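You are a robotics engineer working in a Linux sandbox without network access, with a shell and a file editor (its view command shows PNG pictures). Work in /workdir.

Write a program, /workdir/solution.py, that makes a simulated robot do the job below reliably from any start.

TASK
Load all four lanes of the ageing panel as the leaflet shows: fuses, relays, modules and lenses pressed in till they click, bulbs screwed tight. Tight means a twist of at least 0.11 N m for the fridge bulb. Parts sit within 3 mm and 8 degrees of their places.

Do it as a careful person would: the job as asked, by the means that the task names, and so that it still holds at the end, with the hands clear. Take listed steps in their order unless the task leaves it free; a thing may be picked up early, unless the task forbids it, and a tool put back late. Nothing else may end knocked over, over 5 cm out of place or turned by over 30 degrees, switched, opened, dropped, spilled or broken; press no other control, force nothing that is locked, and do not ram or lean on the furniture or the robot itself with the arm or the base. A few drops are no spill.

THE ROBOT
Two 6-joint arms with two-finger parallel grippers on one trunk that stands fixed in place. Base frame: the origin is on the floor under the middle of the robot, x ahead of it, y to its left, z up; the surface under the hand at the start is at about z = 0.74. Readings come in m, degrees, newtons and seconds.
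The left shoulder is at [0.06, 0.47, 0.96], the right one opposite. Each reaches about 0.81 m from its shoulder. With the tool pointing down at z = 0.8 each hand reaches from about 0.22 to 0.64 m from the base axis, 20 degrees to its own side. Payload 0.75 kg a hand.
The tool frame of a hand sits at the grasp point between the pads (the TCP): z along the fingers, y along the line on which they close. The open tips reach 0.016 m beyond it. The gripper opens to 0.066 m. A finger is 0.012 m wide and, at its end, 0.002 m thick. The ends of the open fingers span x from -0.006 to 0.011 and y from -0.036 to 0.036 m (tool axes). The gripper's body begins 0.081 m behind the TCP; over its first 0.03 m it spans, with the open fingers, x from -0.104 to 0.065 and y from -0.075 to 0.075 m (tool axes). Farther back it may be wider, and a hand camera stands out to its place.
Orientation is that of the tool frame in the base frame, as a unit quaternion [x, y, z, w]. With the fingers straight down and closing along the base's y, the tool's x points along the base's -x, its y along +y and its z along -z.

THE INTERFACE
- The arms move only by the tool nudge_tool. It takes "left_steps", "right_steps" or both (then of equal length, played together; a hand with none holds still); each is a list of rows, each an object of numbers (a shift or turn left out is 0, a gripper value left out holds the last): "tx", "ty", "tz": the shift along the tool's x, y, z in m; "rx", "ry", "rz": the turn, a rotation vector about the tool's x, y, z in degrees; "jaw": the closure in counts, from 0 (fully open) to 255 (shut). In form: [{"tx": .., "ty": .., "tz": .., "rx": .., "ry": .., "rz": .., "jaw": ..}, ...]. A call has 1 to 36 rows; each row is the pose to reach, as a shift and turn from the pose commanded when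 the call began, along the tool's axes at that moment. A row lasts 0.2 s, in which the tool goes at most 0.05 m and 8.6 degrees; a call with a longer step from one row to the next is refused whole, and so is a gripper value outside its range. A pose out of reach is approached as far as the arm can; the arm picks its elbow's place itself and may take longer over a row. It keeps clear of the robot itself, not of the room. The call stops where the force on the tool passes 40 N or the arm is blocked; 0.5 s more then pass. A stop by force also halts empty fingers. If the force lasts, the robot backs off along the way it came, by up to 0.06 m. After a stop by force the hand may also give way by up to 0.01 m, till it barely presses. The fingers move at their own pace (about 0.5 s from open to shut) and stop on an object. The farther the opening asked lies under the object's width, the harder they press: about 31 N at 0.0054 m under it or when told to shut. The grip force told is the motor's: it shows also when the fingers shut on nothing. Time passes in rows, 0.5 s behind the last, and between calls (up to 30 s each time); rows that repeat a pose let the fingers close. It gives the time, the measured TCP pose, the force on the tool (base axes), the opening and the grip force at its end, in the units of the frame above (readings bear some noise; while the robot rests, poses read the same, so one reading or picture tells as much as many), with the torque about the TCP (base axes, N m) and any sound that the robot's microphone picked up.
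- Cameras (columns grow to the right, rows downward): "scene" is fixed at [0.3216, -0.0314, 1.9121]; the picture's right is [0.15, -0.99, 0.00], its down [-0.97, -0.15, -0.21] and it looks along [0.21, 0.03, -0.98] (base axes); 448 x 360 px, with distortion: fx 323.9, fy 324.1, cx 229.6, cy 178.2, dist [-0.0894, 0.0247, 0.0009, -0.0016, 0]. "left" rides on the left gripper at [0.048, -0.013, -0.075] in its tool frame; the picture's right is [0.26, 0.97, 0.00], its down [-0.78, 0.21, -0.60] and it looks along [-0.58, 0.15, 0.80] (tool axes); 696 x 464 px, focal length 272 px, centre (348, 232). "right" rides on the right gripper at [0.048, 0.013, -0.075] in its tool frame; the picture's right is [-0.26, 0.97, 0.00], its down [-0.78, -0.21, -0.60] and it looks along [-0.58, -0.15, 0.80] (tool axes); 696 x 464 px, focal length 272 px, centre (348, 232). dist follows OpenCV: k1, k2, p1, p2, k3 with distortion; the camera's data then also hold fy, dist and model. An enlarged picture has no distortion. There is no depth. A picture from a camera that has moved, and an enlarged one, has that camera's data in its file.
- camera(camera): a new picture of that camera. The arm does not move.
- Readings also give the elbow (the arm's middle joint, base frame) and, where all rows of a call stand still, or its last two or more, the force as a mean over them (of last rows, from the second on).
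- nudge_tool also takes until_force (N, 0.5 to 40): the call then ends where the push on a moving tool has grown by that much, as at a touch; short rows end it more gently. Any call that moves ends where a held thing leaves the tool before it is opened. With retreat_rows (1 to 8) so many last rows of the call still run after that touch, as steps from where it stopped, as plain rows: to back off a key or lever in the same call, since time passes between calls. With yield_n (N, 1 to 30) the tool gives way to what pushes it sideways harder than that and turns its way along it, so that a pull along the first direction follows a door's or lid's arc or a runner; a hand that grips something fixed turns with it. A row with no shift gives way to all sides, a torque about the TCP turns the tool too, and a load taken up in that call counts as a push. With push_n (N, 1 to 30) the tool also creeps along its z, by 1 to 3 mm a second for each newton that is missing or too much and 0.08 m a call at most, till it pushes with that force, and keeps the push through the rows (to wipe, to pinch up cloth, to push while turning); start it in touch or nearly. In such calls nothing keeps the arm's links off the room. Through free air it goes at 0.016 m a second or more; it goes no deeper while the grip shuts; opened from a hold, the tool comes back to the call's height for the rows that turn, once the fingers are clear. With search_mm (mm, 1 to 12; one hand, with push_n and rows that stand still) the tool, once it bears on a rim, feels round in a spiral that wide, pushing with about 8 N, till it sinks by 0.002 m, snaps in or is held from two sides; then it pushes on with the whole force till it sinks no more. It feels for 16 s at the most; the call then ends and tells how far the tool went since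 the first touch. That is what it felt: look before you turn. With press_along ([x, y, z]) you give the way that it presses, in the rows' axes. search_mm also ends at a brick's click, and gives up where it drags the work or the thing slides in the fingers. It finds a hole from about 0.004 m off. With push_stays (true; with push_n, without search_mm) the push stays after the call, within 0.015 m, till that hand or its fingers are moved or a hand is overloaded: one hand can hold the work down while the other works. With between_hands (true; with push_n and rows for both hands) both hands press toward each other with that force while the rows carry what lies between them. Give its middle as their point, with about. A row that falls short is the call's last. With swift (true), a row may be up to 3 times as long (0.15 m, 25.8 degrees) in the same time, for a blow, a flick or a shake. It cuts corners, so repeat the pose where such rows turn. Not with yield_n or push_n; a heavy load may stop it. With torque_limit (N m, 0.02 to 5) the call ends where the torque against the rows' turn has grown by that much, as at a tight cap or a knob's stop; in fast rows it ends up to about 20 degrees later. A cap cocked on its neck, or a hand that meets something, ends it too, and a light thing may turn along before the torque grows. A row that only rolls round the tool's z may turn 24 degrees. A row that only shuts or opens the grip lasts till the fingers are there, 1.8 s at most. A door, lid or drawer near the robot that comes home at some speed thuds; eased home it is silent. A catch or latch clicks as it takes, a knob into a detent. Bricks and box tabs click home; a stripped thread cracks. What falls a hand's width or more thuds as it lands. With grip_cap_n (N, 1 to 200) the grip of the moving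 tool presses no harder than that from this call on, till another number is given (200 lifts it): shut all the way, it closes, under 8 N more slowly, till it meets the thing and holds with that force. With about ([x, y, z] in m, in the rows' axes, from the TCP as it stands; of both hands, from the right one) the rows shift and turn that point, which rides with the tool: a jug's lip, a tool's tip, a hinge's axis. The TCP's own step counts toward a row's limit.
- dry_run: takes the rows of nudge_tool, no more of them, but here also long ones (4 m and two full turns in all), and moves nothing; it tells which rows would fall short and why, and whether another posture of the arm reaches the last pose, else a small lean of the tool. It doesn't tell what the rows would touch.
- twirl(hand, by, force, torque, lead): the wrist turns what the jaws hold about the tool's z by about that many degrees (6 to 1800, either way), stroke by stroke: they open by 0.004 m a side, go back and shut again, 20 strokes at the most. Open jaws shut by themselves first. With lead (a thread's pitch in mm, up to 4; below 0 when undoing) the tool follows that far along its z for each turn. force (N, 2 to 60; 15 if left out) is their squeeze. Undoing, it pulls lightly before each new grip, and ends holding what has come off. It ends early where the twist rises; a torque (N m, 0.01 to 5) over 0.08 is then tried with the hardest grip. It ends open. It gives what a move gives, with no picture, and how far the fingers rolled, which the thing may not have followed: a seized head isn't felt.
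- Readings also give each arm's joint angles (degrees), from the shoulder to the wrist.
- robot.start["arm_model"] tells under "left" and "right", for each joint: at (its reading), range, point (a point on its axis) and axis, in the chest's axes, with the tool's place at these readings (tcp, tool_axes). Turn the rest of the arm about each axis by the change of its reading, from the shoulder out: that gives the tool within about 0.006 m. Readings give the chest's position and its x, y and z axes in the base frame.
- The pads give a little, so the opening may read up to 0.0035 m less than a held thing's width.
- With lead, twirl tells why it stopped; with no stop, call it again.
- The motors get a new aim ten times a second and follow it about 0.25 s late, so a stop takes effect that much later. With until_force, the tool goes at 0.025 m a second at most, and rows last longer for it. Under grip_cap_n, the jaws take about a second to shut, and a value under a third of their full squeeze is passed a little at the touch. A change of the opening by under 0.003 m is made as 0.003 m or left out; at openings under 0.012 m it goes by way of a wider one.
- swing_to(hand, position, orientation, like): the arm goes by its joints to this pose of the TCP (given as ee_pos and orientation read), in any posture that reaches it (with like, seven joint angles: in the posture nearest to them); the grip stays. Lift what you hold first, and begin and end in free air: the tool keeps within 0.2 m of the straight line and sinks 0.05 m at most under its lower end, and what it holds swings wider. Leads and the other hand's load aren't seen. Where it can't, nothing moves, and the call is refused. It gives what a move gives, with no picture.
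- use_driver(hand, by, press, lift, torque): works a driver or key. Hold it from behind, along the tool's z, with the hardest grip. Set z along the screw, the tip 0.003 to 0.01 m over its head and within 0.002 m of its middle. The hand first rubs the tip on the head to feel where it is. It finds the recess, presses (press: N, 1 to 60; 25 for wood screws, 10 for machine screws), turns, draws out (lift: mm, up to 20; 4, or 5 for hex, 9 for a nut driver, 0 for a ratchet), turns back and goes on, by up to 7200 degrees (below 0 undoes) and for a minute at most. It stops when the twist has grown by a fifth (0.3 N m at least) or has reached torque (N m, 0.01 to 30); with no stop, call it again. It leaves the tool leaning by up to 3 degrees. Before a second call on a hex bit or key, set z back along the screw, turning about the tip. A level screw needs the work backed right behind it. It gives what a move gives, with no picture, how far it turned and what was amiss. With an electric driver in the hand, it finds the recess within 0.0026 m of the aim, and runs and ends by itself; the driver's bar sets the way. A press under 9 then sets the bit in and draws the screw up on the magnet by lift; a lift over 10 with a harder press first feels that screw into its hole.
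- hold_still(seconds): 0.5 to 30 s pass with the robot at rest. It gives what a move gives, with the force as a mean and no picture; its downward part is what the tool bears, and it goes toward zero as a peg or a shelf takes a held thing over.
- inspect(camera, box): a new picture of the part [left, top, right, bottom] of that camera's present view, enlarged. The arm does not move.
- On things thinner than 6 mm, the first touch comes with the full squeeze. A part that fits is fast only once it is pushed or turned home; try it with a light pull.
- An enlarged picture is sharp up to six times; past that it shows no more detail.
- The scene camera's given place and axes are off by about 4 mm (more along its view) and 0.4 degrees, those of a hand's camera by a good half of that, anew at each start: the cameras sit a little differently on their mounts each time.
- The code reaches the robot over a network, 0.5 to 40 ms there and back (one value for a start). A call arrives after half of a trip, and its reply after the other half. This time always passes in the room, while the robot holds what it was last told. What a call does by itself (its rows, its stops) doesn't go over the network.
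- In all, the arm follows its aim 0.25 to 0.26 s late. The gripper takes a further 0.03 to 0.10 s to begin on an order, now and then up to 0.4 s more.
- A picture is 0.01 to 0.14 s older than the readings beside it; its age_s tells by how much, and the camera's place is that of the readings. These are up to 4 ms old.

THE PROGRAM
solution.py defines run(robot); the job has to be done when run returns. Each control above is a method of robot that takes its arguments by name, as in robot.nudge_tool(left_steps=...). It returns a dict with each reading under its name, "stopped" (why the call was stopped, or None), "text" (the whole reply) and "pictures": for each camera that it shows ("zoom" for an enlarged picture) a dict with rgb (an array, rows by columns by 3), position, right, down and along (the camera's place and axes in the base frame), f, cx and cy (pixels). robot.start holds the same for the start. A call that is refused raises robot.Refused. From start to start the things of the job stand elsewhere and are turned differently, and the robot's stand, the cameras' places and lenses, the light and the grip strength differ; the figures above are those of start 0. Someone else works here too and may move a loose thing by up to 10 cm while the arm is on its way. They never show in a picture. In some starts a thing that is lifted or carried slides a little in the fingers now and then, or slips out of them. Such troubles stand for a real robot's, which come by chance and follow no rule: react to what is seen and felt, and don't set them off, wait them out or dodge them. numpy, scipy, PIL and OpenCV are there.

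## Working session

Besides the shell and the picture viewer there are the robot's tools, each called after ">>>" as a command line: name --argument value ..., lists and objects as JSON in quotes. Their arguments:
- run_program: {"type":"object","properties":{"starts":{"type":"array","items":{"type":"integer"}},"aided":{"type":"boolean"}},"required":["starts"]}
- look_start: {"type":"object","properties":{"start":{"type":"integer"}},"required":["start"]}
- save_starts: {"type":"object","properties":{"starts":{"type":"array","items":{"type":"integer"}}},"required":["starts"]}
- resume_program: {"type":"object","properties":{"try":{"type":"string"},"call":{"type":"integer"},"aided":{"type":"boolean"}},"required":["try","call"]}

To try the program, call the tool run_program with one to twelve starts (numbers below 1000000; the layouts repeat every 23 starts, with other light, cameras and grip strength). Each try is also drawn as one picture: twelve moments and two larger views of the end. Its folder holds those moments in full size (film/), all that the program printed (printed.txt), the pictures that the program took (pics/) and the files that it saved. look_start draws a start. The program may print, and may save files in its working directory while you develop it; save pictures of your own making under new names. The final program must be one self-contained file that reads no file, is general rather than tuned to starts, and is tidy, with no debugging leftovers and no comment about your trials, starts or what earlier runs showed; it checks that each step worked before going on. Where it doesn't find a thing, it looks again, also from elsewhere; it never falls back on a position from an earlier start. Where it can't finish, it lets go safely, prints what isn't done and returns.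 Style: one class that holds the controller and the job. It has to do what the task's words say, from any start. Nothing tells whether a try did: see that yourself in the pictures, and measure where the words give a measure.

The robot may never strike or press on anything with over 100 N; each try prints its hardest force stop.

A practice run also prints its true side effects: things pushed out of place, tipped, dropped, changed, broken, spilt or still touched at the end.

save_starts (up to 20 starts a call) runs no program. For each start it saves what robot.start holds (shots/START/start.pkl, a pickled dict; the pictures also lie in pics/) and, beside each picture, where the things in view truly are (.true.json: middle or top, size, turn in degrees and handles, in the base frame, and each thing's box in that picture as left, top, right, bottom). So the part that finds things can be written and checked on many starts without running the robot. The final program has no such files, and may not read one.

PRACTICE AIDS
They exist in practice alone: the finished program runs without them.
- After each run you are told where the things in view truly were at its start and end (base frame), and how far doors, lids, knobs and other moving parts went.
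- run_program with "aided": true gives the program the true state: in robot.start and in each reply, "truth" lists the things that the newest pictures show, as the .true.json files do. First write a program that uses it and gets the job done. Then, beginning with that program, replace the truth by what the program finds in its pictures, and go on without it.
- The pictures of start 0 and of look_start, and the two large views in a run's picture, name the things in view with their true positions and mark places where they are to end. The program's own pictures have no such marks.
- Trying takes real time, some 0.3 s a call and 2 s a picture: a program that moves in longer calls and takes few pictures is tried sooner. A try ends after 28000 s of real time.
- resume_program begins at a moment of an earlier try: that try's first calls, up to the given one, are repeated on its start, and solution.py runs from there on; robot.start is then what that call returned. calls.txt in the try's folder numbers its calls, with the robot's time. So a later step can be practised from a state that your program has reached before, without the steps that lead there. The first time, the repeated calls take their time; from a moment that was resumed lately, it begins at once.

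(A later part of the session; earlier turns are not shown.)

```bash
cd /workdir; cat src/c_parts.py
```

```text
# ---------------------------------------------------------------- the parts, about their middles and turned as when seated

def bevelled(x, y, low, high, bevel):
    inner = (low + bevel, high - bevel)
    return np.vstack([box(x, y - bevel, inner), box(x - bevel, y, inner), box(x - bevel, y - bevel, (low, high))])


def fuse_model(glossy=False):
    def barrel(rings):
        return lathe(rings)[:, [0, 2, 1]]
    cap = barrel([(7, 15.18), (7, 24.4), (5.9, 25.5)])
    return model([solid(barrel([(6.79, -15.18), (6.79, 15.18)]), (252, 246, 240), (190, 180, 150)),
                  solid(barrel([(6.85, -3.14), (6.85, 3.14)]), (215, 90, 82), (165, 65, 42)),
                  *(solid(cap * [1, end, 1], (182, 182, 180), (124, 134, 115), glossy) for end in (1, -1))])


def relay_model(top, side):
    return model([solid(bevelled(11, 14, -18, -10.8, 0.8), (215, 205, 185), (165, 155, 132)),
                  solid(bevelled(11.02, 14.02, -12.9, 18, 1.4), top, side)], creases=False)


def module_model():
    return model([solid(bevelled(22, 13.03, -6.5, 6.5, 1), (238, 237, 234), (195, 197, 191)),
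                  solid(box(18.9, 10, (5.5, 6.65)), (62, 126, 80), (62, 126, 80)),
                  *(solid(box(3.3, 3.3, (6.5, 8.3)) + [x, 0, 0], (238, 221, 88), (170, 170, 65))
                    for x in (-11.9, 0, 11.9))])


def lens_model(top, side):
    return model([solid(box(27.18, 18.22, (-11.3, 11.3)), top, side)])


def bulb_model(top, glass, collar, glossy=False):
    dome = [(12.6 * np.cos(a), 18.6 + 12.9 * np.sin(a)) for a in np.array([0, 20, 40, 60, 78]) * DEG]
    return model([solid(lathe([(12.6, 3.6), *dome]), top, glass, glossy),
                  solid(lathe([(11.3, -6.8), (12.6, -5.2), (12.6, 3.6)]), collar, collar, glossy),
                  solid(lathe([(6.6, -13.3), (10.2, -6.8)]), collar, collar, glossy),
                  solid(lathe([(4, -31), (6.6, -27.5), (6.6, -13.3)]), (140, 140, 140), (127, 128, 131), glossy)])


FUSE_RACK = model([solid(box(30, 19, (-13.3, -7)), (250, 212, 50), (200, 165, 30))])
BULB_RACK = model([solid(box(19, 32, (-36, -31)), (165, 165, 175), (120, 124, 128)),
                   solid(lathe([(12.1, -31), (12.1, -17.3)]), (160, 160, 168), (118, 124, 126)),
                   solid(lathe([(8, -18), (8, -17.25)]), (60, 60, 60), (60, 60, 60))])


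def rest(R, height, rack=None):
    """A way in which a part may lie, with the height of its middle over the table."""
    return Record(R=R, height=height * MM, rack=rack)


def box_rests(x, y, z):
    return [rest(np.eye(3), z), rest(ry(np.pi / 2), x), rest(rx(np.pi / 2), y), rest(rx(np.pi), z)]


def grasp(point, yaw, lean, past=0.0):
    """The tool's pose with its fingertips at a point, or so far past it."""
    T = tool((0, 0, 0), yaw, lean)
    return shifted(T, point - T[:3, :3] @ (TIP - past * UP))


def part_kind(name, shape, half, rests, marks, grip, yaws, turns, seat, rim, perch, funnel, past=0.0, near=None):
    """half: half its size. marks: colours that give it away, and the width of that patch. grip: the fingertips'
    height over its middle. yaws: from where it is taken. turns: at how many turns it looks the same. seat: x and z
    of its middle on the panel. rim, perch: how far over that it lies when it misses and before it clicks.
    funnel: from how far off a push guides it in. near: its look from close by, if that is another."""
    half = np.array(half) * MM
    grasps = np.array([grasp(grip * MM * UP, yaw, lean, past) for yaw in yaws for lean in range(-180, 180, 5)])
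    return Record(name=name, shape=shape, near=near or shape, half=half, rests=rests,
                  marks=tone(np.array(marks[:-1], float)), patch=marks[-1] * MM,
                  grasps=grasps, widths=2 * np.abs(grasps[:, :3, 1]) @ half,
                  turns=[pose(rz(2 * np.pi * k / turns)) for k in range(turns)],
                  seat=np.array([seat[0], 0, seat[1]]) * MM, rim=rim * MM, perch=perch * MM, funnel=funnel * MM)


def relay_kind(name, top, side):
    return part_kind(name, relay_model(top, side), (11, 14, 18), box_rests(11, 14, 18), (top, side, 18),
                     3, (0, 90, 180, 270), 1, (RELAY_X, 18), 8.9, 3, 1.1)


def lens_kind(name, top, side):
    return part_kind(name, lens_model(top, side), (27.2, 18.2, 11.3), box_rests(27.2, 18.2, 11.3), (top, side, 32),
                     2, (0, 90, 180, 270), 1, (MODULE_X, 11.3), 5.2, 3, 0)


FUSE = part_kind("fuse", fuse_model(), (6.8, 25.5, 6.8), [rest(np.eye(3), 13.3, FUSE_RACK), rest(np.eye(3), 6.9)],
                 ((215, 90, 82), (165, 65, 42), 6), -1, (90,), 2, (FUSE_X, 10.7), 5.8, 5.8, 0.8,
                 near=fuse_model(True))
BLUE_RELAY = relay_kind("blue relay", (82, 126, 217), (49, 83, 138))
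BLACK_RELAY = relay_kind("black relay", (69, 70, 70), (44, 51, 47))
MODULE = part_kind("module", module_model(), (22, 13, 6.5), box_rests(22, 13, 6.5),
                   ((62, 126, 80), (150, 180, 85), (225, 220, 95), 14), 2.5, (0, 90, 180, 270), 1,
                   (MODULE_X, 6.5), 5.2, 2.5, 1.1)
CLEAR_LENS = lens_kind("clear lens", (200, 203, 202), (160, 172, 164))
ORANGE_LENS = lens_kind("orange lens", (243, 165, 63), (176, 109, 39))
BULB_WAIST, BULB_PAST = 0.011, 0.007
BULB = part_kind("bulb", bulb_model((245, 242, 226), (219, 213, 185), (210, 211, 204)), (12.7, 12.7, 31),
                 [rest(np.eye(3), 36, BULB_RACK), rest(ry(np.pi / 2), 12.7)], ((245, 242, 226), (219, 213, 185), 20),
                 BULB_WAIST / MM, (0,), 24, (LAMP_X, 34.7), 17.4, 8.3, 0, BULB_PAST,
                 bulb_model((130, 126, 100), (130, 126, 100), (170, 170, 170), True))
LENSES = [CLEAR_LENS, ORANGE_LENS]
KINDS = (FUSE, BLUE_RELAY, BLACK_RELAY, MODULE, *LENSES, BULB)
LEAFLET = ([FUSE] * 4, [BLUE_RELAY, BLACK_RELAY, BLACK_RELAY, BLUE_RELAY], [MODULE] * 4, LENSES * 2, [BULB] * 4)


# ---------------------------------------------------------------- finding parts

TABLE_LOW, TABLE_HIGH = np.array([0.22, -0.72]), np.array([0.82, 0.5])


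def on_level(view, uv, z):
    """Where the rays of these pixels meet a level plane."""
    rays = rays_of(view, uv) @ view.T[:3, :3].T
    return view.T[:3, 3] + rays * (z - view.T[2, 3]) / np.minimum(rays[:, 2:], -1e-3)


def over_table(points):
    return ((points[..., :2] > TABLE_LOW) & (points[..., :2] < TABLE_HIGH)).all(-1)


def grid(xs, ys):
    return np.stack(np.meshgrid(xs, ys), -1).reshape(-1, 2)


def balance(view):
    """The picture's tones, shifted so that the table has its usual colour."""
    tones = tone(cv2.GaussianBlur(view.rgb, (0, 0), 0.8))
    uv = grid(*(np.arange(0, n, 6) for n in view.size))
    seen = tones[uv[:, 1], uv[:, 0]][over_table(on_level(view, uv, TABLE_Z))] - tone(TABLE_COLOUR)
    shift = np.zeros(3, np.float32)
    for width in (0.22, 0.12, 0.06):
        near = seen[np.linalg.norm((seen - shift) * [0.35, 1, 1], axis=1) < width]
        if len(near) > 50:
            shift = np.median(near, axis=0)
    return tones - shift


def unlike(a, b):
    """How unlike two tones are, from 0 to 1; shade counts for little."""
    d = ((a - b) * [0.55, 1, 1]) ** 2
    allowed = 0.055 + 0.2 * np.linalg.norm((b - tone(np.full(3, 170.0))) * [0.55, 1, 1], axis=-1)
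    return d.sum(-1) / (d.sum(-1) + allowed ** 2)


def patches(view, kind):
    """Pixels in the middle of patches that have a kind's colours, the best first."""
    like = 1 - np.min([unlike(view.tones, mark) for mark in kind.marks], axis=0)
    width = kind.patch * view.f / (view.T[2, 3] - TABLE_Z) * abs(view.T[2, 2]) ** 0.5
    like = cv2.GaussianBlur(like.astype(np.float32), (0, 0), width / 3)
    side = 2 * int(width) + 1
    v, u = np.nonzero((like == cv2.dilate(like, np.ones((side, side)))) & (like > 0.3))
    return np.c_[u, v][np.argsort(-like[v, u])].astype(float)


def likeness(view, shape, T, others):
    """How much better the picture is explained with a thing at this pose than without it, up to 1."""
    uv = project(view, apply(T, np.vstack(shape.ends)))
    border = 0.15 * np.ptp(uv, axis=0).min()
    low, high = np.maximum(uv.min(0) - border, 0), np.minimum(uv.max(0) + border, view.size - 1)
    if (high - low < 4).any():
        return -1.0
    uv = grid(*np.linspace(low, high, 26).T)
    depth, colour = cast(view, uv, [(shape, T)])
    behind, ground = cast(view, uv, others)
    shown, beside = depth < behind, np.isinf(depth) & np.isinf(behind)
    if shown.sum() < 0.4 * np.isfinite(depth).sum() + 10:
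        return -1.0
    seen = lookup(view.tones, uv)
    gain = np.minimum(unlike(seen[shown], tone(ground[shown])), 0.8) - unlike(seen[shown], tone(colour[shown]))
    spill = unlike(seen[beside], np.median(seen[shown], axis=0)) < np.minimum(unlike(seen[beside], tone(TABLE_COLOUR)), 0.5)
    return float(gain.mean() / 0.8 - 0.8 * spill.sum() / (len(spill) + 20))


def in_camera(view, things):
    """Things given in the base frame, and the fingers, as a view's camera has them."""
    return [(shape, inv(view.T) @ T) for shape, T in things] + view.fingers


def lay_part(view, kind, T, spread, things, rack=None):
    """Fits a part near a pose; the spread is given in the base frame."""
    into_camera, others = inv(view.T), in_camera(view, things)
    under = [] if rack is None else [(rack, into_camera @ T)]
    found = fit(view, kind.shape, into_camera @ T, adjoint(into_camera) @ spread, others + under)
    found.like = likeness(view, kind.shape, found.T, others)
    found.score = found.share + found.like
    if rack is not None:
        found.score += 0.3 * min(likeness(view, rack, found.T, [(kind.shape, found.T), *others]), 0.2)
    found.T, found.rack, found.kind = view.T @ found.T, rack, kind
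    return found


def lay_closely(view, shape, T, spread, things, wide=True):
    """Fits a part that is close to the camera and in the hand's shade: by its colours, then by any edges."""
    into_camera, others = inv(view.T), in_camera(view, things)
    spread = adjoint(into_camera) @ spread
    rough = fit(view, shape, into_camera @ T, spread, others, wide)
    found = fit(view, Record(**vars(shape) | {"glossy": shape.glossy | True}), rough.T, spread / 2, others, False)
    found.T, found.like = view.T @ found.T, rough.share
    return found


def surer(found, others):
    """A fit, unless one of the others is clearly better."""
    return max([found, *others], key=lambda other: other.share + 0.03 * (other is found))


def is_round(kind, T):
    """Whether turning about the vertical makes no difference to a part."""
    return kind is BULB and T[2, 2] > 0.9


def examine(view, kind, uv, rests, things):
    """The best fit of a part of this kind to a patch of the picture."""
    into_camera, fits = inv(view.T), []
    for way in rests:
        p = on_level(view, uv[None], TABLE_Z + way.height + 0.4 * min(way.height, kind.half.max()) * (kind is not FUSE))[0]
        p[2] = TABLE_Z + way.height
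        yaws = [0] if is_round(kind, way.R) else np.arange(-90, 90 if way.R[2, 2] ** 2 > 0.5 else 270, 22.5)
        guesses = [pose(rz(yaw * DEG) @ way.R, p) for yaw in yaws]
        likes = np.array([likeness(view, kind.shape, into_camera @ T, view.fingers) for T in guesses])
        spread = spread_at(pose(p=p), (4, 4, 0), (0, 0, 12 * (len(yaws) > 1)))
        fits += [lay_part(view, kind, guesses[k], spread, things, way.rack) for k in np.argsort(-likes)[:2]
                 if likes[k] > (-0.45 if kind is MODULE else -0.1)]
    return max(fits, key=lambda found: found.score, default=None)


# ---------------------------------------------------------------- room for the hand

MAP_LOW, MAP_SIZE = np.array([0.0, -0.85]), (1000, 1500)
ROBOT_PLATE = (model([solid(box((0, 220), 700, (0, 40)), (60, 60, 60))]), pose(p=TABLE_Z * UP))
HAND_BODY = [box((20, 67), 30, (-115, -78)), box(35, 76, (-115, -81)), box((-105, 0), 35, (-150, -105))]


def relief(things):
    """A map of heights in steps of a millimetre, each thing a little widened."""
    heights = np.full(MAP_SIZE[::-1], TABLE_Z, np.float32)
    bodies = [apply(T, body.V) for shape, T in [ROBOT_PLATE, *things] for body in shape.solids]
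    for V in sorted(bodies, key=lambda V: V[:, 2].max()):
        corners = cv2.convexHull(np.round((V[:, :2] - MAP_LOW) / MM).astype(np.int32))
        cv2.fillConvexPoly(heights, corners, float(V[:, 2].max()))
    return cv2.dilate(heights, np.ones((3, 3)))


def height_at(heights, points):
    cell = np.clip((points[..., :2] - MAP_LOW) / MM + 0.5, 0, np.array(MAP_SIZE) - 1).astype(int)
    return heights[cell[..., 1], cell[..., 0]]


def skin(corners, spacing):
    """Points spread over the surface of a convex body."""
    points = []
    for A, B, C in corners[ConvexHull(corners).simplices]:
        n = int(max(np.linalg.norm([A - B, B - C, C - A], axis=1)) / spacing) + 1
        points += [A + (i * (B - A) + j * (C - A)) / n for i in range(n + 1) for j in range(n + 1 - i)]
    points = np.array(points)
    spaced = points[np.unique(np.round(points / spacing), axis=0, return_index=True)[1]]
    return np.vstack([corners, spaced])


FINGER_SKIN = np.vstack([skin(FINGER[0], 5), skin(FINGER[1], 12)]) * MM
BODY_SKIN = np.vstack([skin(corners, 14) for corners in HAND_BODY]) * MM


def hand_points(*openings):
    """Points on the hand, in the tool's frame, with the fingers at these openings."""
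    return np.vstack([BODY_SKIN, *((FINGER_SKIN + [0, opening / 2, 0]) * [1, side, 1]
                                   for opening in openings for side in (1, -1))])


def clearance(heights, points, T):
    """How far these points of the hand are over the things below; those far from the tips need more room."""
    placed = apply(T, points)
    return (placed[:, 2] - height_at(heights, placed) + 0.04 * np.minimum(points[:, 2], 0)).min()


def awkwardness(q):
    """How ill a posture suits fine work: near the arm's full length, a straight wrist or a joint's end."""
    if q is None or (q < JOINT_LOW + 4 * DEG).any() or (q > JOINT_HIGH - 4 * DEG).any():
        return np.inf
    lift, bend, wrist = q[1] / DEG, (q[2] - CRANK) / DEG, q[4] / DEG
    if bend < 20 or wrist < 9:
        return np.inf
    excess = [(55 - bend) / 14, (bend - 130) / 12, (25 - wrist) / 9, (lift - 60) / 10,
              *(np.abs(q[[3, 5]]) / DEG - 100) / 35]
    return float((np.maximum(excess, 0) ** 2).sum())
```

```bash
cd /workdir; cat src/d_core.py
```

```text
# The unknowns of the calibration: the panel's pose, the scene camera's error and each arm's errors.
PANEL, SCENE = slice(0, 6), slice(6, 12)
ARM = {hand: Record(joints=slice(k, k + 6), shift=slice(k + 6, k + 9), mount=slice(k + 9, k + 15))
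       for hand, k in (("left", 12), ("right", 27))}
ARM_SPREAD = np.r_[np.array([1.2, 0.6, 0.6, 3, 1.2, 3]) * DEG, [MM] * 3, mm_deg(2, 0.2)]
SPREAD = np.r_[mm_deg((15, 15, 0.3), (0.02, 0.02, 1.0)), mm_deg((4, 4, 8), 0.4), ARM_SPREAD, ARM_SPREAD]
PANEL_GUESS = pose(p=(0.535, -0.1, TABLE_Z + 0.0245))
PARK = {"left": tool((0.3, 0.42, 0.93), -10), "right": tool((0.3, -0.42, 0.93), 10)}
ASIDE = {"left": tool((0.27, 0.5, 1.0)), "right": tool((0.08, -0.69, 1.0), -85)}
LOOKOUTS = {"left": [tool((0.42, 0.25, 0.92), -20, 0), tool((0.56, 0.25, 0.93), -20, 25), tool((0.42, 0.1, 0.92), -50, 5)],
            "right": [tool((0.42, -0.4, 0.92), 0, 0), tool((0.58, -0.42, 0.92), 0, 15), tool((0.42, -0.15, 0.92), 30, 0)]}
STATIONS = [(0.35, 0.0), (0.35, -0.06), (0.35, 0.06), (0.31, -0.03), (0.35, -0.12), (0.31, 0.1), (0.35, 0.14),
            (0.35, -0.2), (0.35, 0.22)]
DITHER = np.array([(0, 0), (-0.7, 0), (0.7, 0), (0, 0.7), (0, -0.7), (-1.3, 0), (1.3, 0), (0, 1.3), (0, -1.3)]) * MM
GAP = 0.011
REGRASP = 6.0
BULB_GRIP, BULB_OPENING, BULB_PITCH, BULB_TWIST = 20, 0.04, 0.0028, 0.15


class PanelLoader:
    """Drives both arms and does the job."""

    def __init__(self, robot):
        self.robot = robot
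        self.reading = robot.start
        self.aim = {hand: self.read_pose(hand) for hand in SIDE}
        self.errors = np.zeros(len(SPREAD))
        self.covariance = np.diag(SPREAD ** 2)
        self.sightings = []
        self.panel_shape = panel_model()
        self.drift = {hand: np.zeros(6) for hand in SIDE}
        self.parked, self.astray = set(), set()
        self.parts, self.racks, self.mirages = [], [], []
        self.held = None
        self.clicks = 0

    def call(self, control, **arguments):
        """Works one of the robot's controls and listens for a click."""
        reply = getattr(self.robot, control)(**arguments)
        self.clicks += "snap" in reply["text"] or "click" in reply["text"]
        return reply

    # ------------------------------------------------------------ where things truly are

    def read_pose(self, hand):
        return pose(Rotation.from_quat(self.reading[hand + "_orientation"]).as_matrix(), self.reading[hand + "_ee_pos"])

    def read_joints(self, hand):
        q = ik(hand, self.read_pose(hand))
        return np.delete(self.reading[hand + "_joint angles"], 2) * DEG if q is None else q

    def opening(self, hand):
        return self.reading[hand + "_grip_width"]

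    def hand_pose(self, hand, q=None):
        """The tool's true pose at these joint readings, or at the present ones."""
        q = self.read_joints(hand) if q is None else q
        return shifted(fk(hand, q + self.errors[ARM[hand].joints]), self.errors[ARM[hand].shift])

    def joints_for(self, hand, T):
        """The joint readings at which the tool truly has this pose."""
        q = ik(hand, shifted(T, -self.errors[ARM[hand].shift]))
        return None if q is None else q - self.errors[ARM[hand].joints]

    def mount(self, hand):
        return MOUNT[hand] @ exp6(self.errors[ARM[hand].mount])

    def panel_pose(self):
        return PANEL_GUESS @ exp6(self.errors[PANEL])

    def camera_pose(self, view):
        """The true pose of a view's camera, and how it depends on the calibration."""
        J = np.zeros((6, len(SPREAD)))
        if view.camera == "scene":
            J[:, SCENE] = np.eye(6)
            return view.given @ exp6(self.errors[SCENE]), J
        arm = ARM[view.camera]
        T = self.hand_pose(view.camera, view.q) @ self.mount(view.camera)
        into_camera = np.kron(np.eye(2), T[:3, :3].T)
        J[:, arm.joints] = into_camera @ jacobian(view.camera, view.q + self.errors[arm.joints], T[:3, 3])
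        J[:, arm.shift] = into_camera[:, :3]
        J[:, arm.mount] = np.eye(6)
        return T, J

    def expected(self, view, thing):
        """Where the panel or the fingers should lie in a view's frame, and how that depends on the calibration."""
        if thing == "fingers":
            J = np.zeros((6, len(SPREAD)))
            J[:, ARM[view.camera].mount] = -np.eye(6)
            return inv(self.mount(view.camera)), J
        camera, J = self.camera_pose(view)
        T, J = inv(camera) @ self.panel_pose(), -J
        J[:, PANEL] = adjoint(T)
        return T, J

    def doubt(self, J):
        """The spread of a pose in a camera's frame that depends on the calibration in this way."""
        return np.linalg.cholesky(J @ self.covariance @ J.T + np.diag(mm_deg(0.3, 0.12) ** 2))

    def recalibrate(self):
        """Refits the calibration to all sightings of the panel and the fingers."""
        for _ in range(2):
            H, g = np.diag(SPREAD ** -2.0), -self.errors / SPREAD ** 2
            for s in self.sightings:
                T, J = self.expected(s.view, s.thing)
                miss = log6(s.T @ inv(T))
                weight = s.info / (1 + miss @ s.info @ miss / 25)
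                H += J.T @ weight @ J
                g += J.T @ weight @ miss
            self.covariance = np.linalg.inv(H)
            self.errors = self.errors + self.covariance @ g

    def sight(self, view, thing, others=()):
        """Finds the panel or the fingers in a view and lets that improve the calibration."""
        guess, J = self.expected(view, thing)
        shape = view.fingers[0][0] if thing == "fingers" else self.panel_shape
        found = fit(view, shape, guess, self.doubt(J), others)
        if found.share < 0.4 or found.count < 60:
            return None
        info = np.linalg.solve(np.eye(6) + found.info * mm_deg(0.15, 0.06) ** 2, found.info)
        place = Record(camera=view.camera, given=view.given, q=view.q)
        self.sightings.append(Record(view=place, thing=thing, T=found.T, info=info))
        del self.sightings[22:-60]
        self.recalibrate()
        view.T = self.camera_pose(view)[0]
        return found

    def look(self, camera, window=None):
        """A new picture, or an enlarged part of one, with the camera's true pose."""
        if window is None:
            picture = self.call("camera", camera=camera)["pictures"][camera]
        else:
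            picture = self.call("inspect", camera=camera, box=window)["pictures"]["zoom"]
        rgb = np.asarray(picture["rgb"], np.float32)
        axes = Rotation.from_matrix(np.transpose([picture[k] for k in ("right", "down", "along")])).as_matrix()
        view = Record(camera=camera, rgb=rgb, size=np.array(rgb.shape[1::-1]), f=picture["f"],
                      centre=np.array([picture["cx"], picture["cy"]]) - 0.5, given=pose(axes, picture["position"]),
                      q=None, fingers=[])
        if camera in SIDE:
            view.q = self.read_joints(camera)
            view.fingers = [(finger_model(self.opening(camera)), inv(self.mount(camera)))]
        view.T = self.camera_pose(view)[0]
        view.tones = balance(view)
        return view

    def look_down_at(self, point, half):
        """An enlarged picture from the scene camera that shows so much to each side of a point."""
        picture = self.robot.start["pictures"]["scene"]
        p = np.array([picture[k] for k in ("right", "down", "along")]) @ (np.asarray(point) - picture["position"])
        size = np.array(picture["rgb"].shape[1::-1])
        reach = np.minimum(half / p[2] * picture["f"] * size / size.min(), size / 2)
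        middle = np.clip(p[:2] / p[2] * picture["f"] + [picture["cx"], picture["cy"]], reach, size - reach)
        return self.look("scene", [int(v) for v in np.r_[middle - reach, middle + reach]])

    # ------------------------------------------------------------ moving

    def swing(self, hand, T):
        """Goes by the joints to a pose in free air; this also makes the commanded pose known."""
        q = self.joints_for(hand, T)
        q = q - sag(hand, q)
        aim = fk(hand, q)
        self.reading = self.call("swing_to", hand=hand, position=aim[:3, 3].tolist(),
                                 orientation=Rotation.from_matrix(aim[:3, :3]).as_quat().tolist(),
                                 like=(np.insert(q, 2, 0) / DEG).tolist())
        self.aim[hand] = aim
        self.astray.discard(hand)

    def send(self, hand, aims, opening=None, **options):
        """Plays commanded poses in one call; after a stop both arms aim to stay where they are."""
        rows = []
        for aim in aims:
            step = log6(inv(self.aim[hand]) @ aim) / [1, 1, 1, DEG, DEG, DEG]
            rows.append(dict(zip(("tx", "ty", "tz", "rx", "ry", "rz"), step.tolist())))
            if opening is not None:
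                rows[-1]["jaw"] = float(np.clip(255 * (1 - opening / JAW_SPAN), 0, 255))
        self.reading = self.call("nudge_tool", **{hand + "_steps": rows}, **options)
        self.aim[hand] = aims[-1]
        if self.reading["stopped"]:
            self.aim, self.astray = {arm: self.resting_aim(arm) for arm in SIDE}, set(SIDE)
        return self.reading

    def resting_aim(self, hand):
        q = self.read_joints(hand)
        return fk(hand, q - sag(hand, q))

    def drive(self, hand, aims, opening=None, **options):
        """Plays joint aims, given as the readings in the middle of the joints' friction."""
        poses = [self.aim[hand]]
        for q in aims:
            poses += between(poses[-1], fk(hand, q - sag(hand, q) - self.drift[hand]), 0.048, 8.4 * DEG)
        for k in range(1, len(poses), 36):
            if self.send(hand, poses[k:k + 36], opening, **options)["stopped"]:
                break
        return self.reading

    def lead(self, hand):
        """How far each joint's aim lies ahead of it."""
        q, aim = self.read_joints(hand), ik(hand, self.aim[hand])
        return np.zeros(6) if aim is None else aim + sag(hand, q) + self.drift[hand] - q

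    def follow(self, hand, poses, opening=None, **options):
        """Runs through those of the true poses that are in reach, each joint's aim led ahead by its friction."""
        self.drift[hand] *= 0.5
        last, heading, aims = self.read_joints(hand), np.clip(self.lead(hand) / FRICTION, -1, 1), []
        for q in (self.joints_for(hand, T) for T in poses):
            if q is not None:
                heading = np.clip(heading + (q - last) / (0.15 * DEG), -1, 1)
                aims.append(q + FRICTION * heading)
                last = q
        return self.drive(hand, aims, opening, **options)

    def move(self, hand, *stops, step=0.02, opening=None, **options):
        """Takes the tool in straight lines through true poses."""
        poses = [self.hand_pose(hand)]
        for stop in stops:
            poses += between(poses[-1], stop, step, 6 * DEG)
        return self.follow(hand, poses[1:] + poses[-1:], opening, **options)

    def leads_for(self, hand, change):
        """Leads that take up the friction of the joints that are to turn; the others rest within theirs."""
        resting = np.clip(self.lead(hand), -0.7 * FRICTION, 0.7 * FRICTION) * [0, 1, 0, 0, 0, 0]
        return np.where(np.abs(change) > 0.03 * DEG, np.sign(change) * FRICTION, resting)

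    def turn_joints(self, hand, change):
        """Turns joints by a little, and learns from the outcome how far their aims have drifted."""
        start = self.read_joints(hand)
        self.drive(hand, [start + change + self.leads_for(hand, change)] * 2)
        turned, lead = self.read_joints(hand) - start, self.lead(hand)
        due = np.where(np.abs(turned) > 0.35 * FRICTION, np.sign(turned) * FRICTION, np.clip(lead, -FRICTION, FRICTION))
        self.drift[hand] += np.clip(due - lead, -0.4 * DEG, 0.4 * DEG)

    def joint_change(self, hand, point, miss, limits):
        """A change of the joints that makes up for a miss of a point on the tool, by as few heavy ones as will do."""
        J = self.point_jacobian(hand, point) / limits[:, None]
        for joints in ([0, 3, 4, 5], [0, 1, 3, 4, 5], range(6)):
            change, part = np.zeros(6), J[:, joints]
            change[joints] = np.linalg.solve(part.T @ part + np.eye(len(joints)) / (1.5 * DEG) ** 2,
                                             part.T @ (miss / limits))
            if np.abs(J @ change - miss / limits).max() < 0.7:
                break
        return change

    def align(self, hand, T, point, within, height, tries=8):
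        """Brings a point that rides with the tool to its place; returns what is left of the miss."""
        limits = np.r_[within, within, height, 1.3 * DEG, 1.3 * DEG, within / 0.04]
        for attempt in range(tries + 1):
            miss = self.miss_of(hand, T, point)
            self.note("al", miss)
            if attempt == tries or self.bearing(hand) or (np.abs(miss) < limits * (1 + 0.1 * attempt)).all():
                return miss
            self.turn_joints(hand, 0.8 * self.joint_change(hand, point, miss, limits))

    def bearing(self, hand):
        """Whether the tool bears on something with more force than the joints' friction can feign."""
        return self.reading[hand + "_force"][2] > 22

    def miss_of(self, hand, T, point):
        now = self.hand_pose(hand)
        return np.r_[apply(T, point) - apply(now, point), rotvec(T[:3, :3] @ now[:3, :3].T)]

    def point_jacobian(self, hand, point):
        q = self.read_joints(hand)
        return jacobian(hand, q, apply(fk(hand, q), point))

    def poise(self, hand, T, point, within, tries=6):
        """Turns the lighter joints till sinking the shoulder alone would bring a point on the tool to its place."""
        limits = np.r_[within, within, 0.3 * MM, 1.3 * DEG, 1.3 * DEG, within / 0.04]
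        for attempt in range(tries + 1):
            miss, sinking = self.miss_of(hand, T, point), self.point_jacobian(hand, point)[:, 1]
            height, left = -miss[2], miss - sinking * miss[2] / sinking[2]
            self.note("al", left + np.eye(6)[2] * height)
            if attempt == tries or height > 0.6 * MM and (np.abs(left) < limits * (1 + 0.15 * attempt)).all():
                return height
            change = 0.8 * self.joint_change(hand, point, left, limits)
            below = height - change[1] * sinking[2]
            change[1] = (4 * MM - below) / sinking[2] if below < 1.5 * MM else 0
            self.turn_joints(hand, change)

    def lower(self, hand, point, depth, force):
        """Sinks a point on the tool by the shoulder alone, and leaves it bearing down lightly."""
        q, lever = self.read_joints(hand), -self.point_jacobian(hand, point)[2, 1]
        first = np.clip(self.lead(hand)[1], 0, FRICTION[1])
        last = FRICTION[1] + depth / lever + lever * force / STIFFNESS[1]
        self.drift[hand] *= 0.3
        return self.drive(hand, [q + np.eye(6)[1] * (first + t * (last - first)) for t in (0.25, 0.5, 0.75, 1, 1)])

    def lift(self, hand, point, height):
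        """Raises a point on the tool by the shoulder alone."""
        q, lever = self.read_joints(hand), -self.point_jacobian(hand, point)[2, 1]
        self.drift[hand] *= 0.3
        return self.drive(hand, [q - np.eye(6)[1] * (FRICTION[1] + t * height / lever) for t in (0, 0.5, 1, 1)])

    def relax(self, hand):
        """Aims at the pose that the tool has, so that it presses on nothing."""
        self.drift[hand] *= 0.5
        self.drive(hand, [self.read_joints(hand)] * 2)

    def set_jaws(self, hand, opening, **options):
        return self.send(hand, [self.aim[hand]], opening, **options)

    def rise(self, hand, height):
        return self.move(hand, shifted(self.hand_pose(hand), height * UP), step=0.008)

    def travel(self, hand, T, opening=None):
        """Goes by the joints to a pose, hopping over the things on the way."""
        self.parked.discard(hand)
        if hand in self.astray:
            self.swing(hand, shifted(self.hand_pose(hand), 0.012 * UP))
        start, end = self.read_joints(hand), self.joints_for(hand, T)
        points = hand_points(self.opening(hand), opening or self.opening(hand))
        if self.held:
            points = np.vstack([points, apply(self.held.T, np.vstack(self.held.kind.shape.ends))])
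        heights = cv2.dilate(relief(self.things()), np.ones((15, 15)))
        reach = np.array([0.6, 0.6, 0.45, 0.12, 0.2, 0.12])
        n = int(np.linalg.norm((end - start) * reach) / (0.025 if self.held else 0.035)) + 2
        poses = [self.hand_pose(hand, q) for q in np.linspace(start, end, n)]
        need = np.array([max(0.0, 0.015 - clearance(heights, points, at)) for at in poses])
        apart = np.abs(np.arange(n) - np.arange(n)[:, None])
        lifts = (need - 0.012 * np.maximum(apart - 1, 0)).max(1)
        way = [shifted(at, lift * UP) for at, lift in zip(poses, lifts)]
        way = between(poses[0], way[0], 0.012, 1) + way + way[-1:] + between(way[-1], T, 0.01, 1)
        return self.follow(hand, way, opening)

    def park(self, hand):
        if hand not in self.parked:
            self.travel(hand, PARK[hand])
            self.parked.add(hand)

    def park_other(self, hand):
        self.park("left" if hand == "right" else "right")

    def calibrate(self, hand):
        """Looks at the panel from several sides."""
        stands = {"right": [(-110, -90, 150, 0, 15), (-60, -150, 110, 70, 25), (-30, 20, 90, 10, 45),
                            (-110, 70, 75, 0, 25), (-20, 0, 80, 90, 35), (-60, -130, 80, -25, 20)],
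                  "left": [(-100, 150, 150, -20, 25), (-20, 180, 110, -90, 30), (-30, 130, 100, -10, 48),
                           (20, 150, 90, -50, 45)]}[hand]
        for x, y, z, yaw, lean in stands:
            self.swing(hand, self.panel_pose() @ tool(np.array([x, y, z]) * MM, yaw, lean))
            view = self.look(hand)
            self.sight(view, "panel", view.fingers)
            self.sight(view, "fingers", [(self.panel_shape, inv(view.T) @ self.panel_pose())])
```

```bash
cd /workdir; sed -n 1,260p src/e_job.py
```

```text
    # ------------------------------------------------------------ finding the parts

    def things(self, but=None):
        """Shapes and poses of the panel, the racks and the parts that aren't in a hand."""
        parts = [(part.kind.shape, part.T) for part in self.parts if part is not but and part is not self.held]
        return [(self.panel_shape, self.panel_pose()), *self.racks, *parts]

    def on_panel(self, point):
        return (np.abs(apply(inv(self.panel_pose()), point)[:2]) < [0.112, 0.16]).all()

    def detect(self, view, centre=None, half=np.inf):
        """The parts that a view shows standing on the table, within so far of a point."""
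        fits, fixed = [], [(self.panel_shape, self.panel_pose())]
        for kind in KINDS:
            for uv in patches(view, kind)[:12]:
                p = on_level(view, uv[None], TABLE_Z + 1.3 * kind.rests[0].height)[0]
                inside = centre is None or np.abs(p - centre)[:2].max() < half
                if inside and over_table(p) and not self.on_panel(p) and ((uv > 20) & (uv < view.size - 20)).all():
                    fits.append(examine(view, kind, uv, [way for way in kind.rests if way.R[2, 2] > 0.9], fixed))
        return [found for found in fits if found and found.share > 0.5 and found.score > 0.9]

    def overviews(self):
        """Batches of fits: from the scene camera, then from one stand of a hand's camera after another."""
        for hand in SIDE:
            self.travel(hand, ASIDE[hand])
            self.parked.add(hand)
        tiles = [np.array([x, y, TABLE_Z]) for x in (0.32, 0.52, 0.72) for y in (-0.6, -0.4, -0.2, 0, 0.2, 0.4)]
        yield [found for p in tiles for found in self.detect(self.look_down_at(p, 0.15), p, 0.115)]
        for hand, stands in LOOKOUTS.items():
            for stand in stands:
                self.travel(hand, stand, JAW_SPAN)
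                yield self.detect(self.look(hand))
            self.park(hand)

    def survey(self):
        """Finds the loose parts anew, looking on from elsewhere while some are missing."""
        fixed, fits = [part for part in self.parts if part.socket is not None], []
        for batch in self.overviews():
            fits += batch
            self.parts = list(fixed)
            for found in sorted(fits, key=lambda found: -found.score):
                known = [part.T for part in self.parts] + [T for kind, T in self.mirages if kind is found.kind]
                wanted = sum(step.count(found.kind) for step in LEAFLET)
                if (sum(part.kind is found.kind for part in self.parts) < wanted
                        and all(np.linalg.norm((T - found.T)[:2, 3]) > 0.02 for T in known)):
                    self.parts.append(Record(kind=found.kind, T=found.T, rack=found.rack, socket=None, home=False))
            if len(self.parts) == sum(map(len, LEAFLET)):
                break
        for part in self.parts:
            if part.rack and all(np.linalg.norm((T - part.T)[:2, 3]) > 0.02 for _, T in self.racks):
                self.racks.append((part.rack, part.T))

    def find_again(self, view, part):
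        """Improves a loose part's pose from a hand's camera; false if it isn't there."""
        tilt, things = 0, self.things(but=part)
        if self.on_panel(part.T[:3, 3]):
            self.sight(view, "panel", in_camera(view, self.things()[1:]))
            tilt = 2

        def lay(shift):
            T = shifted(part.T, np.r_[shift, 0])
            spread = spread_at(pose(p=T[:3, 3]), (4, 4, 1.3), (tilt, tilt, 0 if is_round(part.kind, T) else 5))
            return lay_closely(view, part.kind.near, T, spread, things)

        found = lay((0, 0))
        if found.share < 0.85:
            found = surer(found, map(lay, grid(*[(-0.012, 0.012)] * 2)))
        self.note("find", part, found, part.T)
        if found.share > 0.65:
            part.T = found.T
        return found.share > 0.65

    def find_held(self, view, hand):
        """Improves the held part's pose in the tool's frame; looks farther if it seems to have slid."""
        part, at, things = self.held, self.hand_pose(hand), self.things()
        axes = pose(at[:3, :3], apply(at, part.T[:3, 3]))

        def lay(slide, slack=3):
            T = axes @ exp6(mm_deg((slide[0], 0, slide[1]), (0, slide[2], 0))) @ inv(axes) @ at @ part.T
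            spread = spread_at(axes, (slack, 0.4, slack), (0.8, 2.5 * slack, 0.8))
            return lay_closely(view, part.kind.near, T, spread, things, slack > 1)

        found = surer(lay((0, 0, 0), 1), [lay((0, 0, 0), 2)])
        if found.share < 0.84:
            found = surer(found, map(lay, np.vstack([np.eye(3), -np.eye(3)]) * (5, 5, 12)))
        self.note("held", part, found, at @ part.T)
        if found.share > 0.5:
            part.T = inv(at) @ found.T

    # ------------------------------------------------------------ choosing grasps

    def seat(self, kind, lane):
        return pose(p=kind.seat + [0, LANES[lane] * MM, 0])

    def holds(self, kind, T, heights, wanted=True):
        """For each hand and grasp: what it costs to hold a part at this pose, and the part's best turn for it."""
        costs = np.full((len(SIDE), len(kind.grasps), len(kind.turns)), np.inf)
        for k, turn in enumerate(kind.turns):
            tools = T @ turn @ kind.grasps
            fitting = (np.abs(tools[:, 2, 1]) < 0.13) & (tools[:, 2, 2] < -0.48) & (tools[:, 2, 0] < 0.35)
            for h, g in np.argwhere(fitting & np.broadcast_to(wanted, costs.shape[:2])):
                hand, at, width = list(SIDE)[h], tools[g], kind.widths[g]
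                cost = awkwardness(self.joints_for(hand, at))
                if cost < np.inf:
                    cost = max(cost, awkwardness(self.joints_for(hand, shifted(at, 0.03 * UP))))
                if cost < np.inf:
                    room = clearance(heights, hand_points(width, width + GAP), at)
                    lean = np.arcsin(-at[2, 0]) / DEG
                    costs[h, g, k] = (cost + ((lean - 15) / 28) ** 2 + width / 0.03 + max(0, 1 - room / (3 * MM))
                                      if room > 0 else np.inf)
        return Record(T=T, cost=costs.min(2), turn=costs.argmin(2), socket=None)

    def stations(self, part, lane, heights, tumble):
        """Poses in which a part may be put down to be taken anew, each with its socket if it is one."""
        kind, others = part.kind, [other for other in self.parts if other is not part]
        if kind in (FUSE, BULB):
            taken = [lane] + [other.socket for other in others if other.kind is kind]
            for socket in set(range(len(LANES))) - set(taken):
                yield shifted(self.panel_pose() @ self.seat(kind, socket), kind.perch * UP), socket
        spots = [np.array([x, y, 0]) for x, y in STATIONS]
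        around = np.c_[grid(*[np.linspace(-0.045, 0.045, 13)] * 2), np.zeros(169)]
        spots = [p for p in spots if height_at(heights, p + around).max() < TABLE_Z + MM][:3]
        for p in spots:
            for way in kind.rests:
                if way.rack is None and (tumble or way.R[2, 2] > 0.9 and kind is not FUSE):
                    for yaw in np.arange(0, 360, 30):
                        yield pose(rz(yaw * DEG) @ way.R, p + (TABLE_Z + way.height) * UP), None

    def plan(self, part, lane):
        """The first carry of the cheapest way from where a part lies to its seat."""
        kind, heights = part.kind, relief(self.things(but=part))
        start = self.holds(kind, part.T, heights)
        goal = self.holds(kind, self.panel_pose() @ self.seat(kind, lane), heights)
        goal.socket, goal.rest = lane, 0.0
        stops, best = [goal], (start.cost + goal.cost).min()
        for tumble in (False, True):
            if best < (np.inf if tumble else 2 * REGRASP):
                break
            stops = [goal]
            for T, socket in self.stations(part, lane, heights, tumble):
                stops.append(self.holds(kind, T, heights, tumble | np.isfinite(start.cost) | np.isfinite(goal.cost)))
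                stops[-1].socket, stops[-1].rest = socket, np.inf
            costs, rests = np.array([stop.cost for stop in stops]), np.array([stop.rest for stop in stops])
            for _ in range(3 if tumble else 1):
                onward = (costs + rests[:, None, None]).min(0)
                rests[1:] = (costs[1:] + onward).min((1, 2)) + REGRASP
            for stop, rest in zip(stops, rests):
                stop.rest = rest
            best = (start.cost + costs + rests[:, None, None]).min()
        if best == np.inf:
            return None
        stop = min(stops, key=lambda stop: (start.cost + stop.cost).min() + stop.rest)
        h, g = np.unravel_index((start.cost + stop.cost).argmin(), start.cost.shape)
        return Record(part=part, hand=list(SIDE)[h], grasp=kind.grasps[g], width=kind.widths[g], cost=best,
                      turn=kind.turns[start.turn[h, g]], to=stop.T @ kind.turns[stop.turn[h, g]], socket=stop.socket)

    # ------------------------------------------------------------ handling

    def holding(self, carry):
        return abs(self.opening(carry.hand) - carry.width + 0.001) < 0.004

    def pick(self, carry):
        """Takes a part and lifts it; false if it wasn't there or didn't stay in the fingers."""
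        hand, part = carry.hand, carry.part
        self.park_other(hand)
        top = apply(part.T, np.vstack(part.kind.shape.ends))[:, 2].max()
        T = part.T @ carry.turn @ carry.grasp
        self.travel(hand, shifted(T, (top - apply(T, TIP)[2] + 0.016) * UP), min(carry.width + GAP, JAW_SPAN))
        if not self.find_again(self.look(hand), part):
            return False
        T = part.T @ carry.turn @ carry.grasp
        over = shifted(T, (self.hand_pose(hand) - T)[2, 3] * UP)
        if np.abs(self.miss_of(hand, over, TIP)[:2]).max() > 3 * MM:
            self.move(hand, over, step=0.006)
            self.align(hand, over, TIP, 2.5 * MM, 5 * MM, tries=3)
        self.move(hand, over, shifted(T, 2 * MM * UP), step=0.006)
        if self.miss_of(hand, T, TIP)[2] < -8 * MM or self.align(hand, T, TIP, 1.2 * MM, 0.8 * MM)[2] < -3 * MM:
            return False
        self.set_jaws(hand, 0, grip_cap_n=BULB_GRIP if part.kind is BULB else 200)
        if not self.holding(carry):
            return False
        lying = inv(self.hand_pose(hand)) @ part.T @ carry.turn
        pitch = rotvec(lying[:3, :3] @ carry.grasp[:3, :3])[1]
        part.T = pose(ry(pitch) @ carry.grasp[:3, :3].T, lying[:3, 3] * [1, 0, 1])
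        self.held, part.rack, part.socket = part, None, None
        self.find_held(self.look(hand), hand)
        self.rise(hand, 0.028 if part.kind is BULB else 0.015)
        return self.holding(carry)

    def release(self, carry):
        """Lets go and lifts the hand clear."""
        hand, part = carry.hand, self.held
        self.relax(hand)
        part.T, self.held = self.hand_pose(hand) @ part.T, None
        self.set_jaws(hand, min(carry.width + GAP, JAW_SPAN))
        top = apply(part.T, np.vstack(part.kind.shape.ends))[:, 2].max()
        self.rise(hand, top - apply(self.hand_pose(hand), TIP)[2] + 0.015)

    def put_down(self, carry):
        """Sets the held part on the table."""
        hand, part = carry.hand, self.held
        self.travel(hand, shifted(carry.to @ inv(part.T), 0.012 * UP))
        if not self.holding(carry):
            return False
        self.find_held(self.look(hand), hand)
        over = shifted(carry.to @ inv(part.T), 0.005 * UP)
        self.move(hand, over, step=0.005)
        height = self.poise(hand, carry.to @ inv(part.T), part.T[:3, 3], 4 * MM)
        self.lower(hand, part.T[:3, 3], height + 2 * MM, 1)
        self.release(carry)
        part.T = pose(carry.to[:3, :3], np.r_[part.T[:2, 3], carry.to[2, 3]])
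        return self.find_again(self.look(hand), part)

    def measure(self, carry):
        """From one picture: where the held part sits in the hand, and where its seat lies."""
        hand, part = carry.hand, self.held
        view = self.look(hand)
        others = in_camera(view, self.things()[1:] + [(part.kind.shape, self.hand_pose(hand) @ part.T)])
        found = self.sight(view, "panel", others)
        self.find_held(view, hand)
        panel = view.T @ found.T if found else self.panel_pose()
        seat = panel @ self.seat(part.kind, carry.socket)
        return min((seat @ turn for turn in part.kind.turns), key=lambda T: np.abs(T - carry.to)[:3, :3].sum())

    def land(self, carry, offset):
        """Sets the held part down in its socket with a light push; returns how it lies there, from its seat."""
        hand, part, kind = carry.hand, self.held, self.held.kind
        seat = self.measure(carry)
        foot, T = apply(part.T, -kind.half[2] * UP), shifted(seat @ inv(part.T), np.r_[offset, kind.rim])
        if kind is BULB:
            self.lower(hand, foot, self.poise(hand, shifted(T, -3 * MM * UP), foot, MM), 0)
            self.move(hand, shifted(T, (kind.perch - kind.rim - MM) * UP), step=0.002)
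        else:
            self.lower(hand, foot, self.poise(hand, T, foot, 0.6 * MM) + kind.rim - kind.perch + 0.5 * MM, 1.5)
        return self.held_off(carry, self.measure(carry))

    def held_off(self, carry, seat):
        """How far the held part is shifted and turned from a seat."""
        T = self.hand_pose(carry.hand) @ self.held.T
        return np.r_[(T - seat)[:3, 3], rotvec(T[:3, :3] @ seat[:3, :3].T)]

    def approach(self, carry):
        """Brings the held part over its socket, and then straight down to just over the rim."""
        hand, part = carry.hand, self.held
        seat = self.measure(carry)
        heights = max(self.held_off(carry, seat)[2], part.kind.rim + 0.004), part.kind.rim + 0.004
        self.move(hand, *(shifted(seat @ inv(part.T), height * UP) for height in heights), step=0.005)

    def insert(self, carry, press):
        """Brings the held part into its socket; if asked, it also pushes it in, which mostly makes it click."""
        hand, part, kind = carry.hand, self.held, self.held.kind
        seat, blocked = self.panel_pose() @ pose(carry.to[:3, :3], self.seat(kind, carry.socket)[:3, 3]), 0
        self.travel(hand, shifted(seat @ inv(part.T), (kind.rim + 0.016) * UP))
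        offset = np.zeros(2)
        for _ in range(14):
            if not self.holding(carry):
                return False
            if (np.abs(self.held_off(carry, seat)) > mm_deg((4, 4, kind.rim / MM + 8), 2.5)).any():
                self.approach(carry)
```

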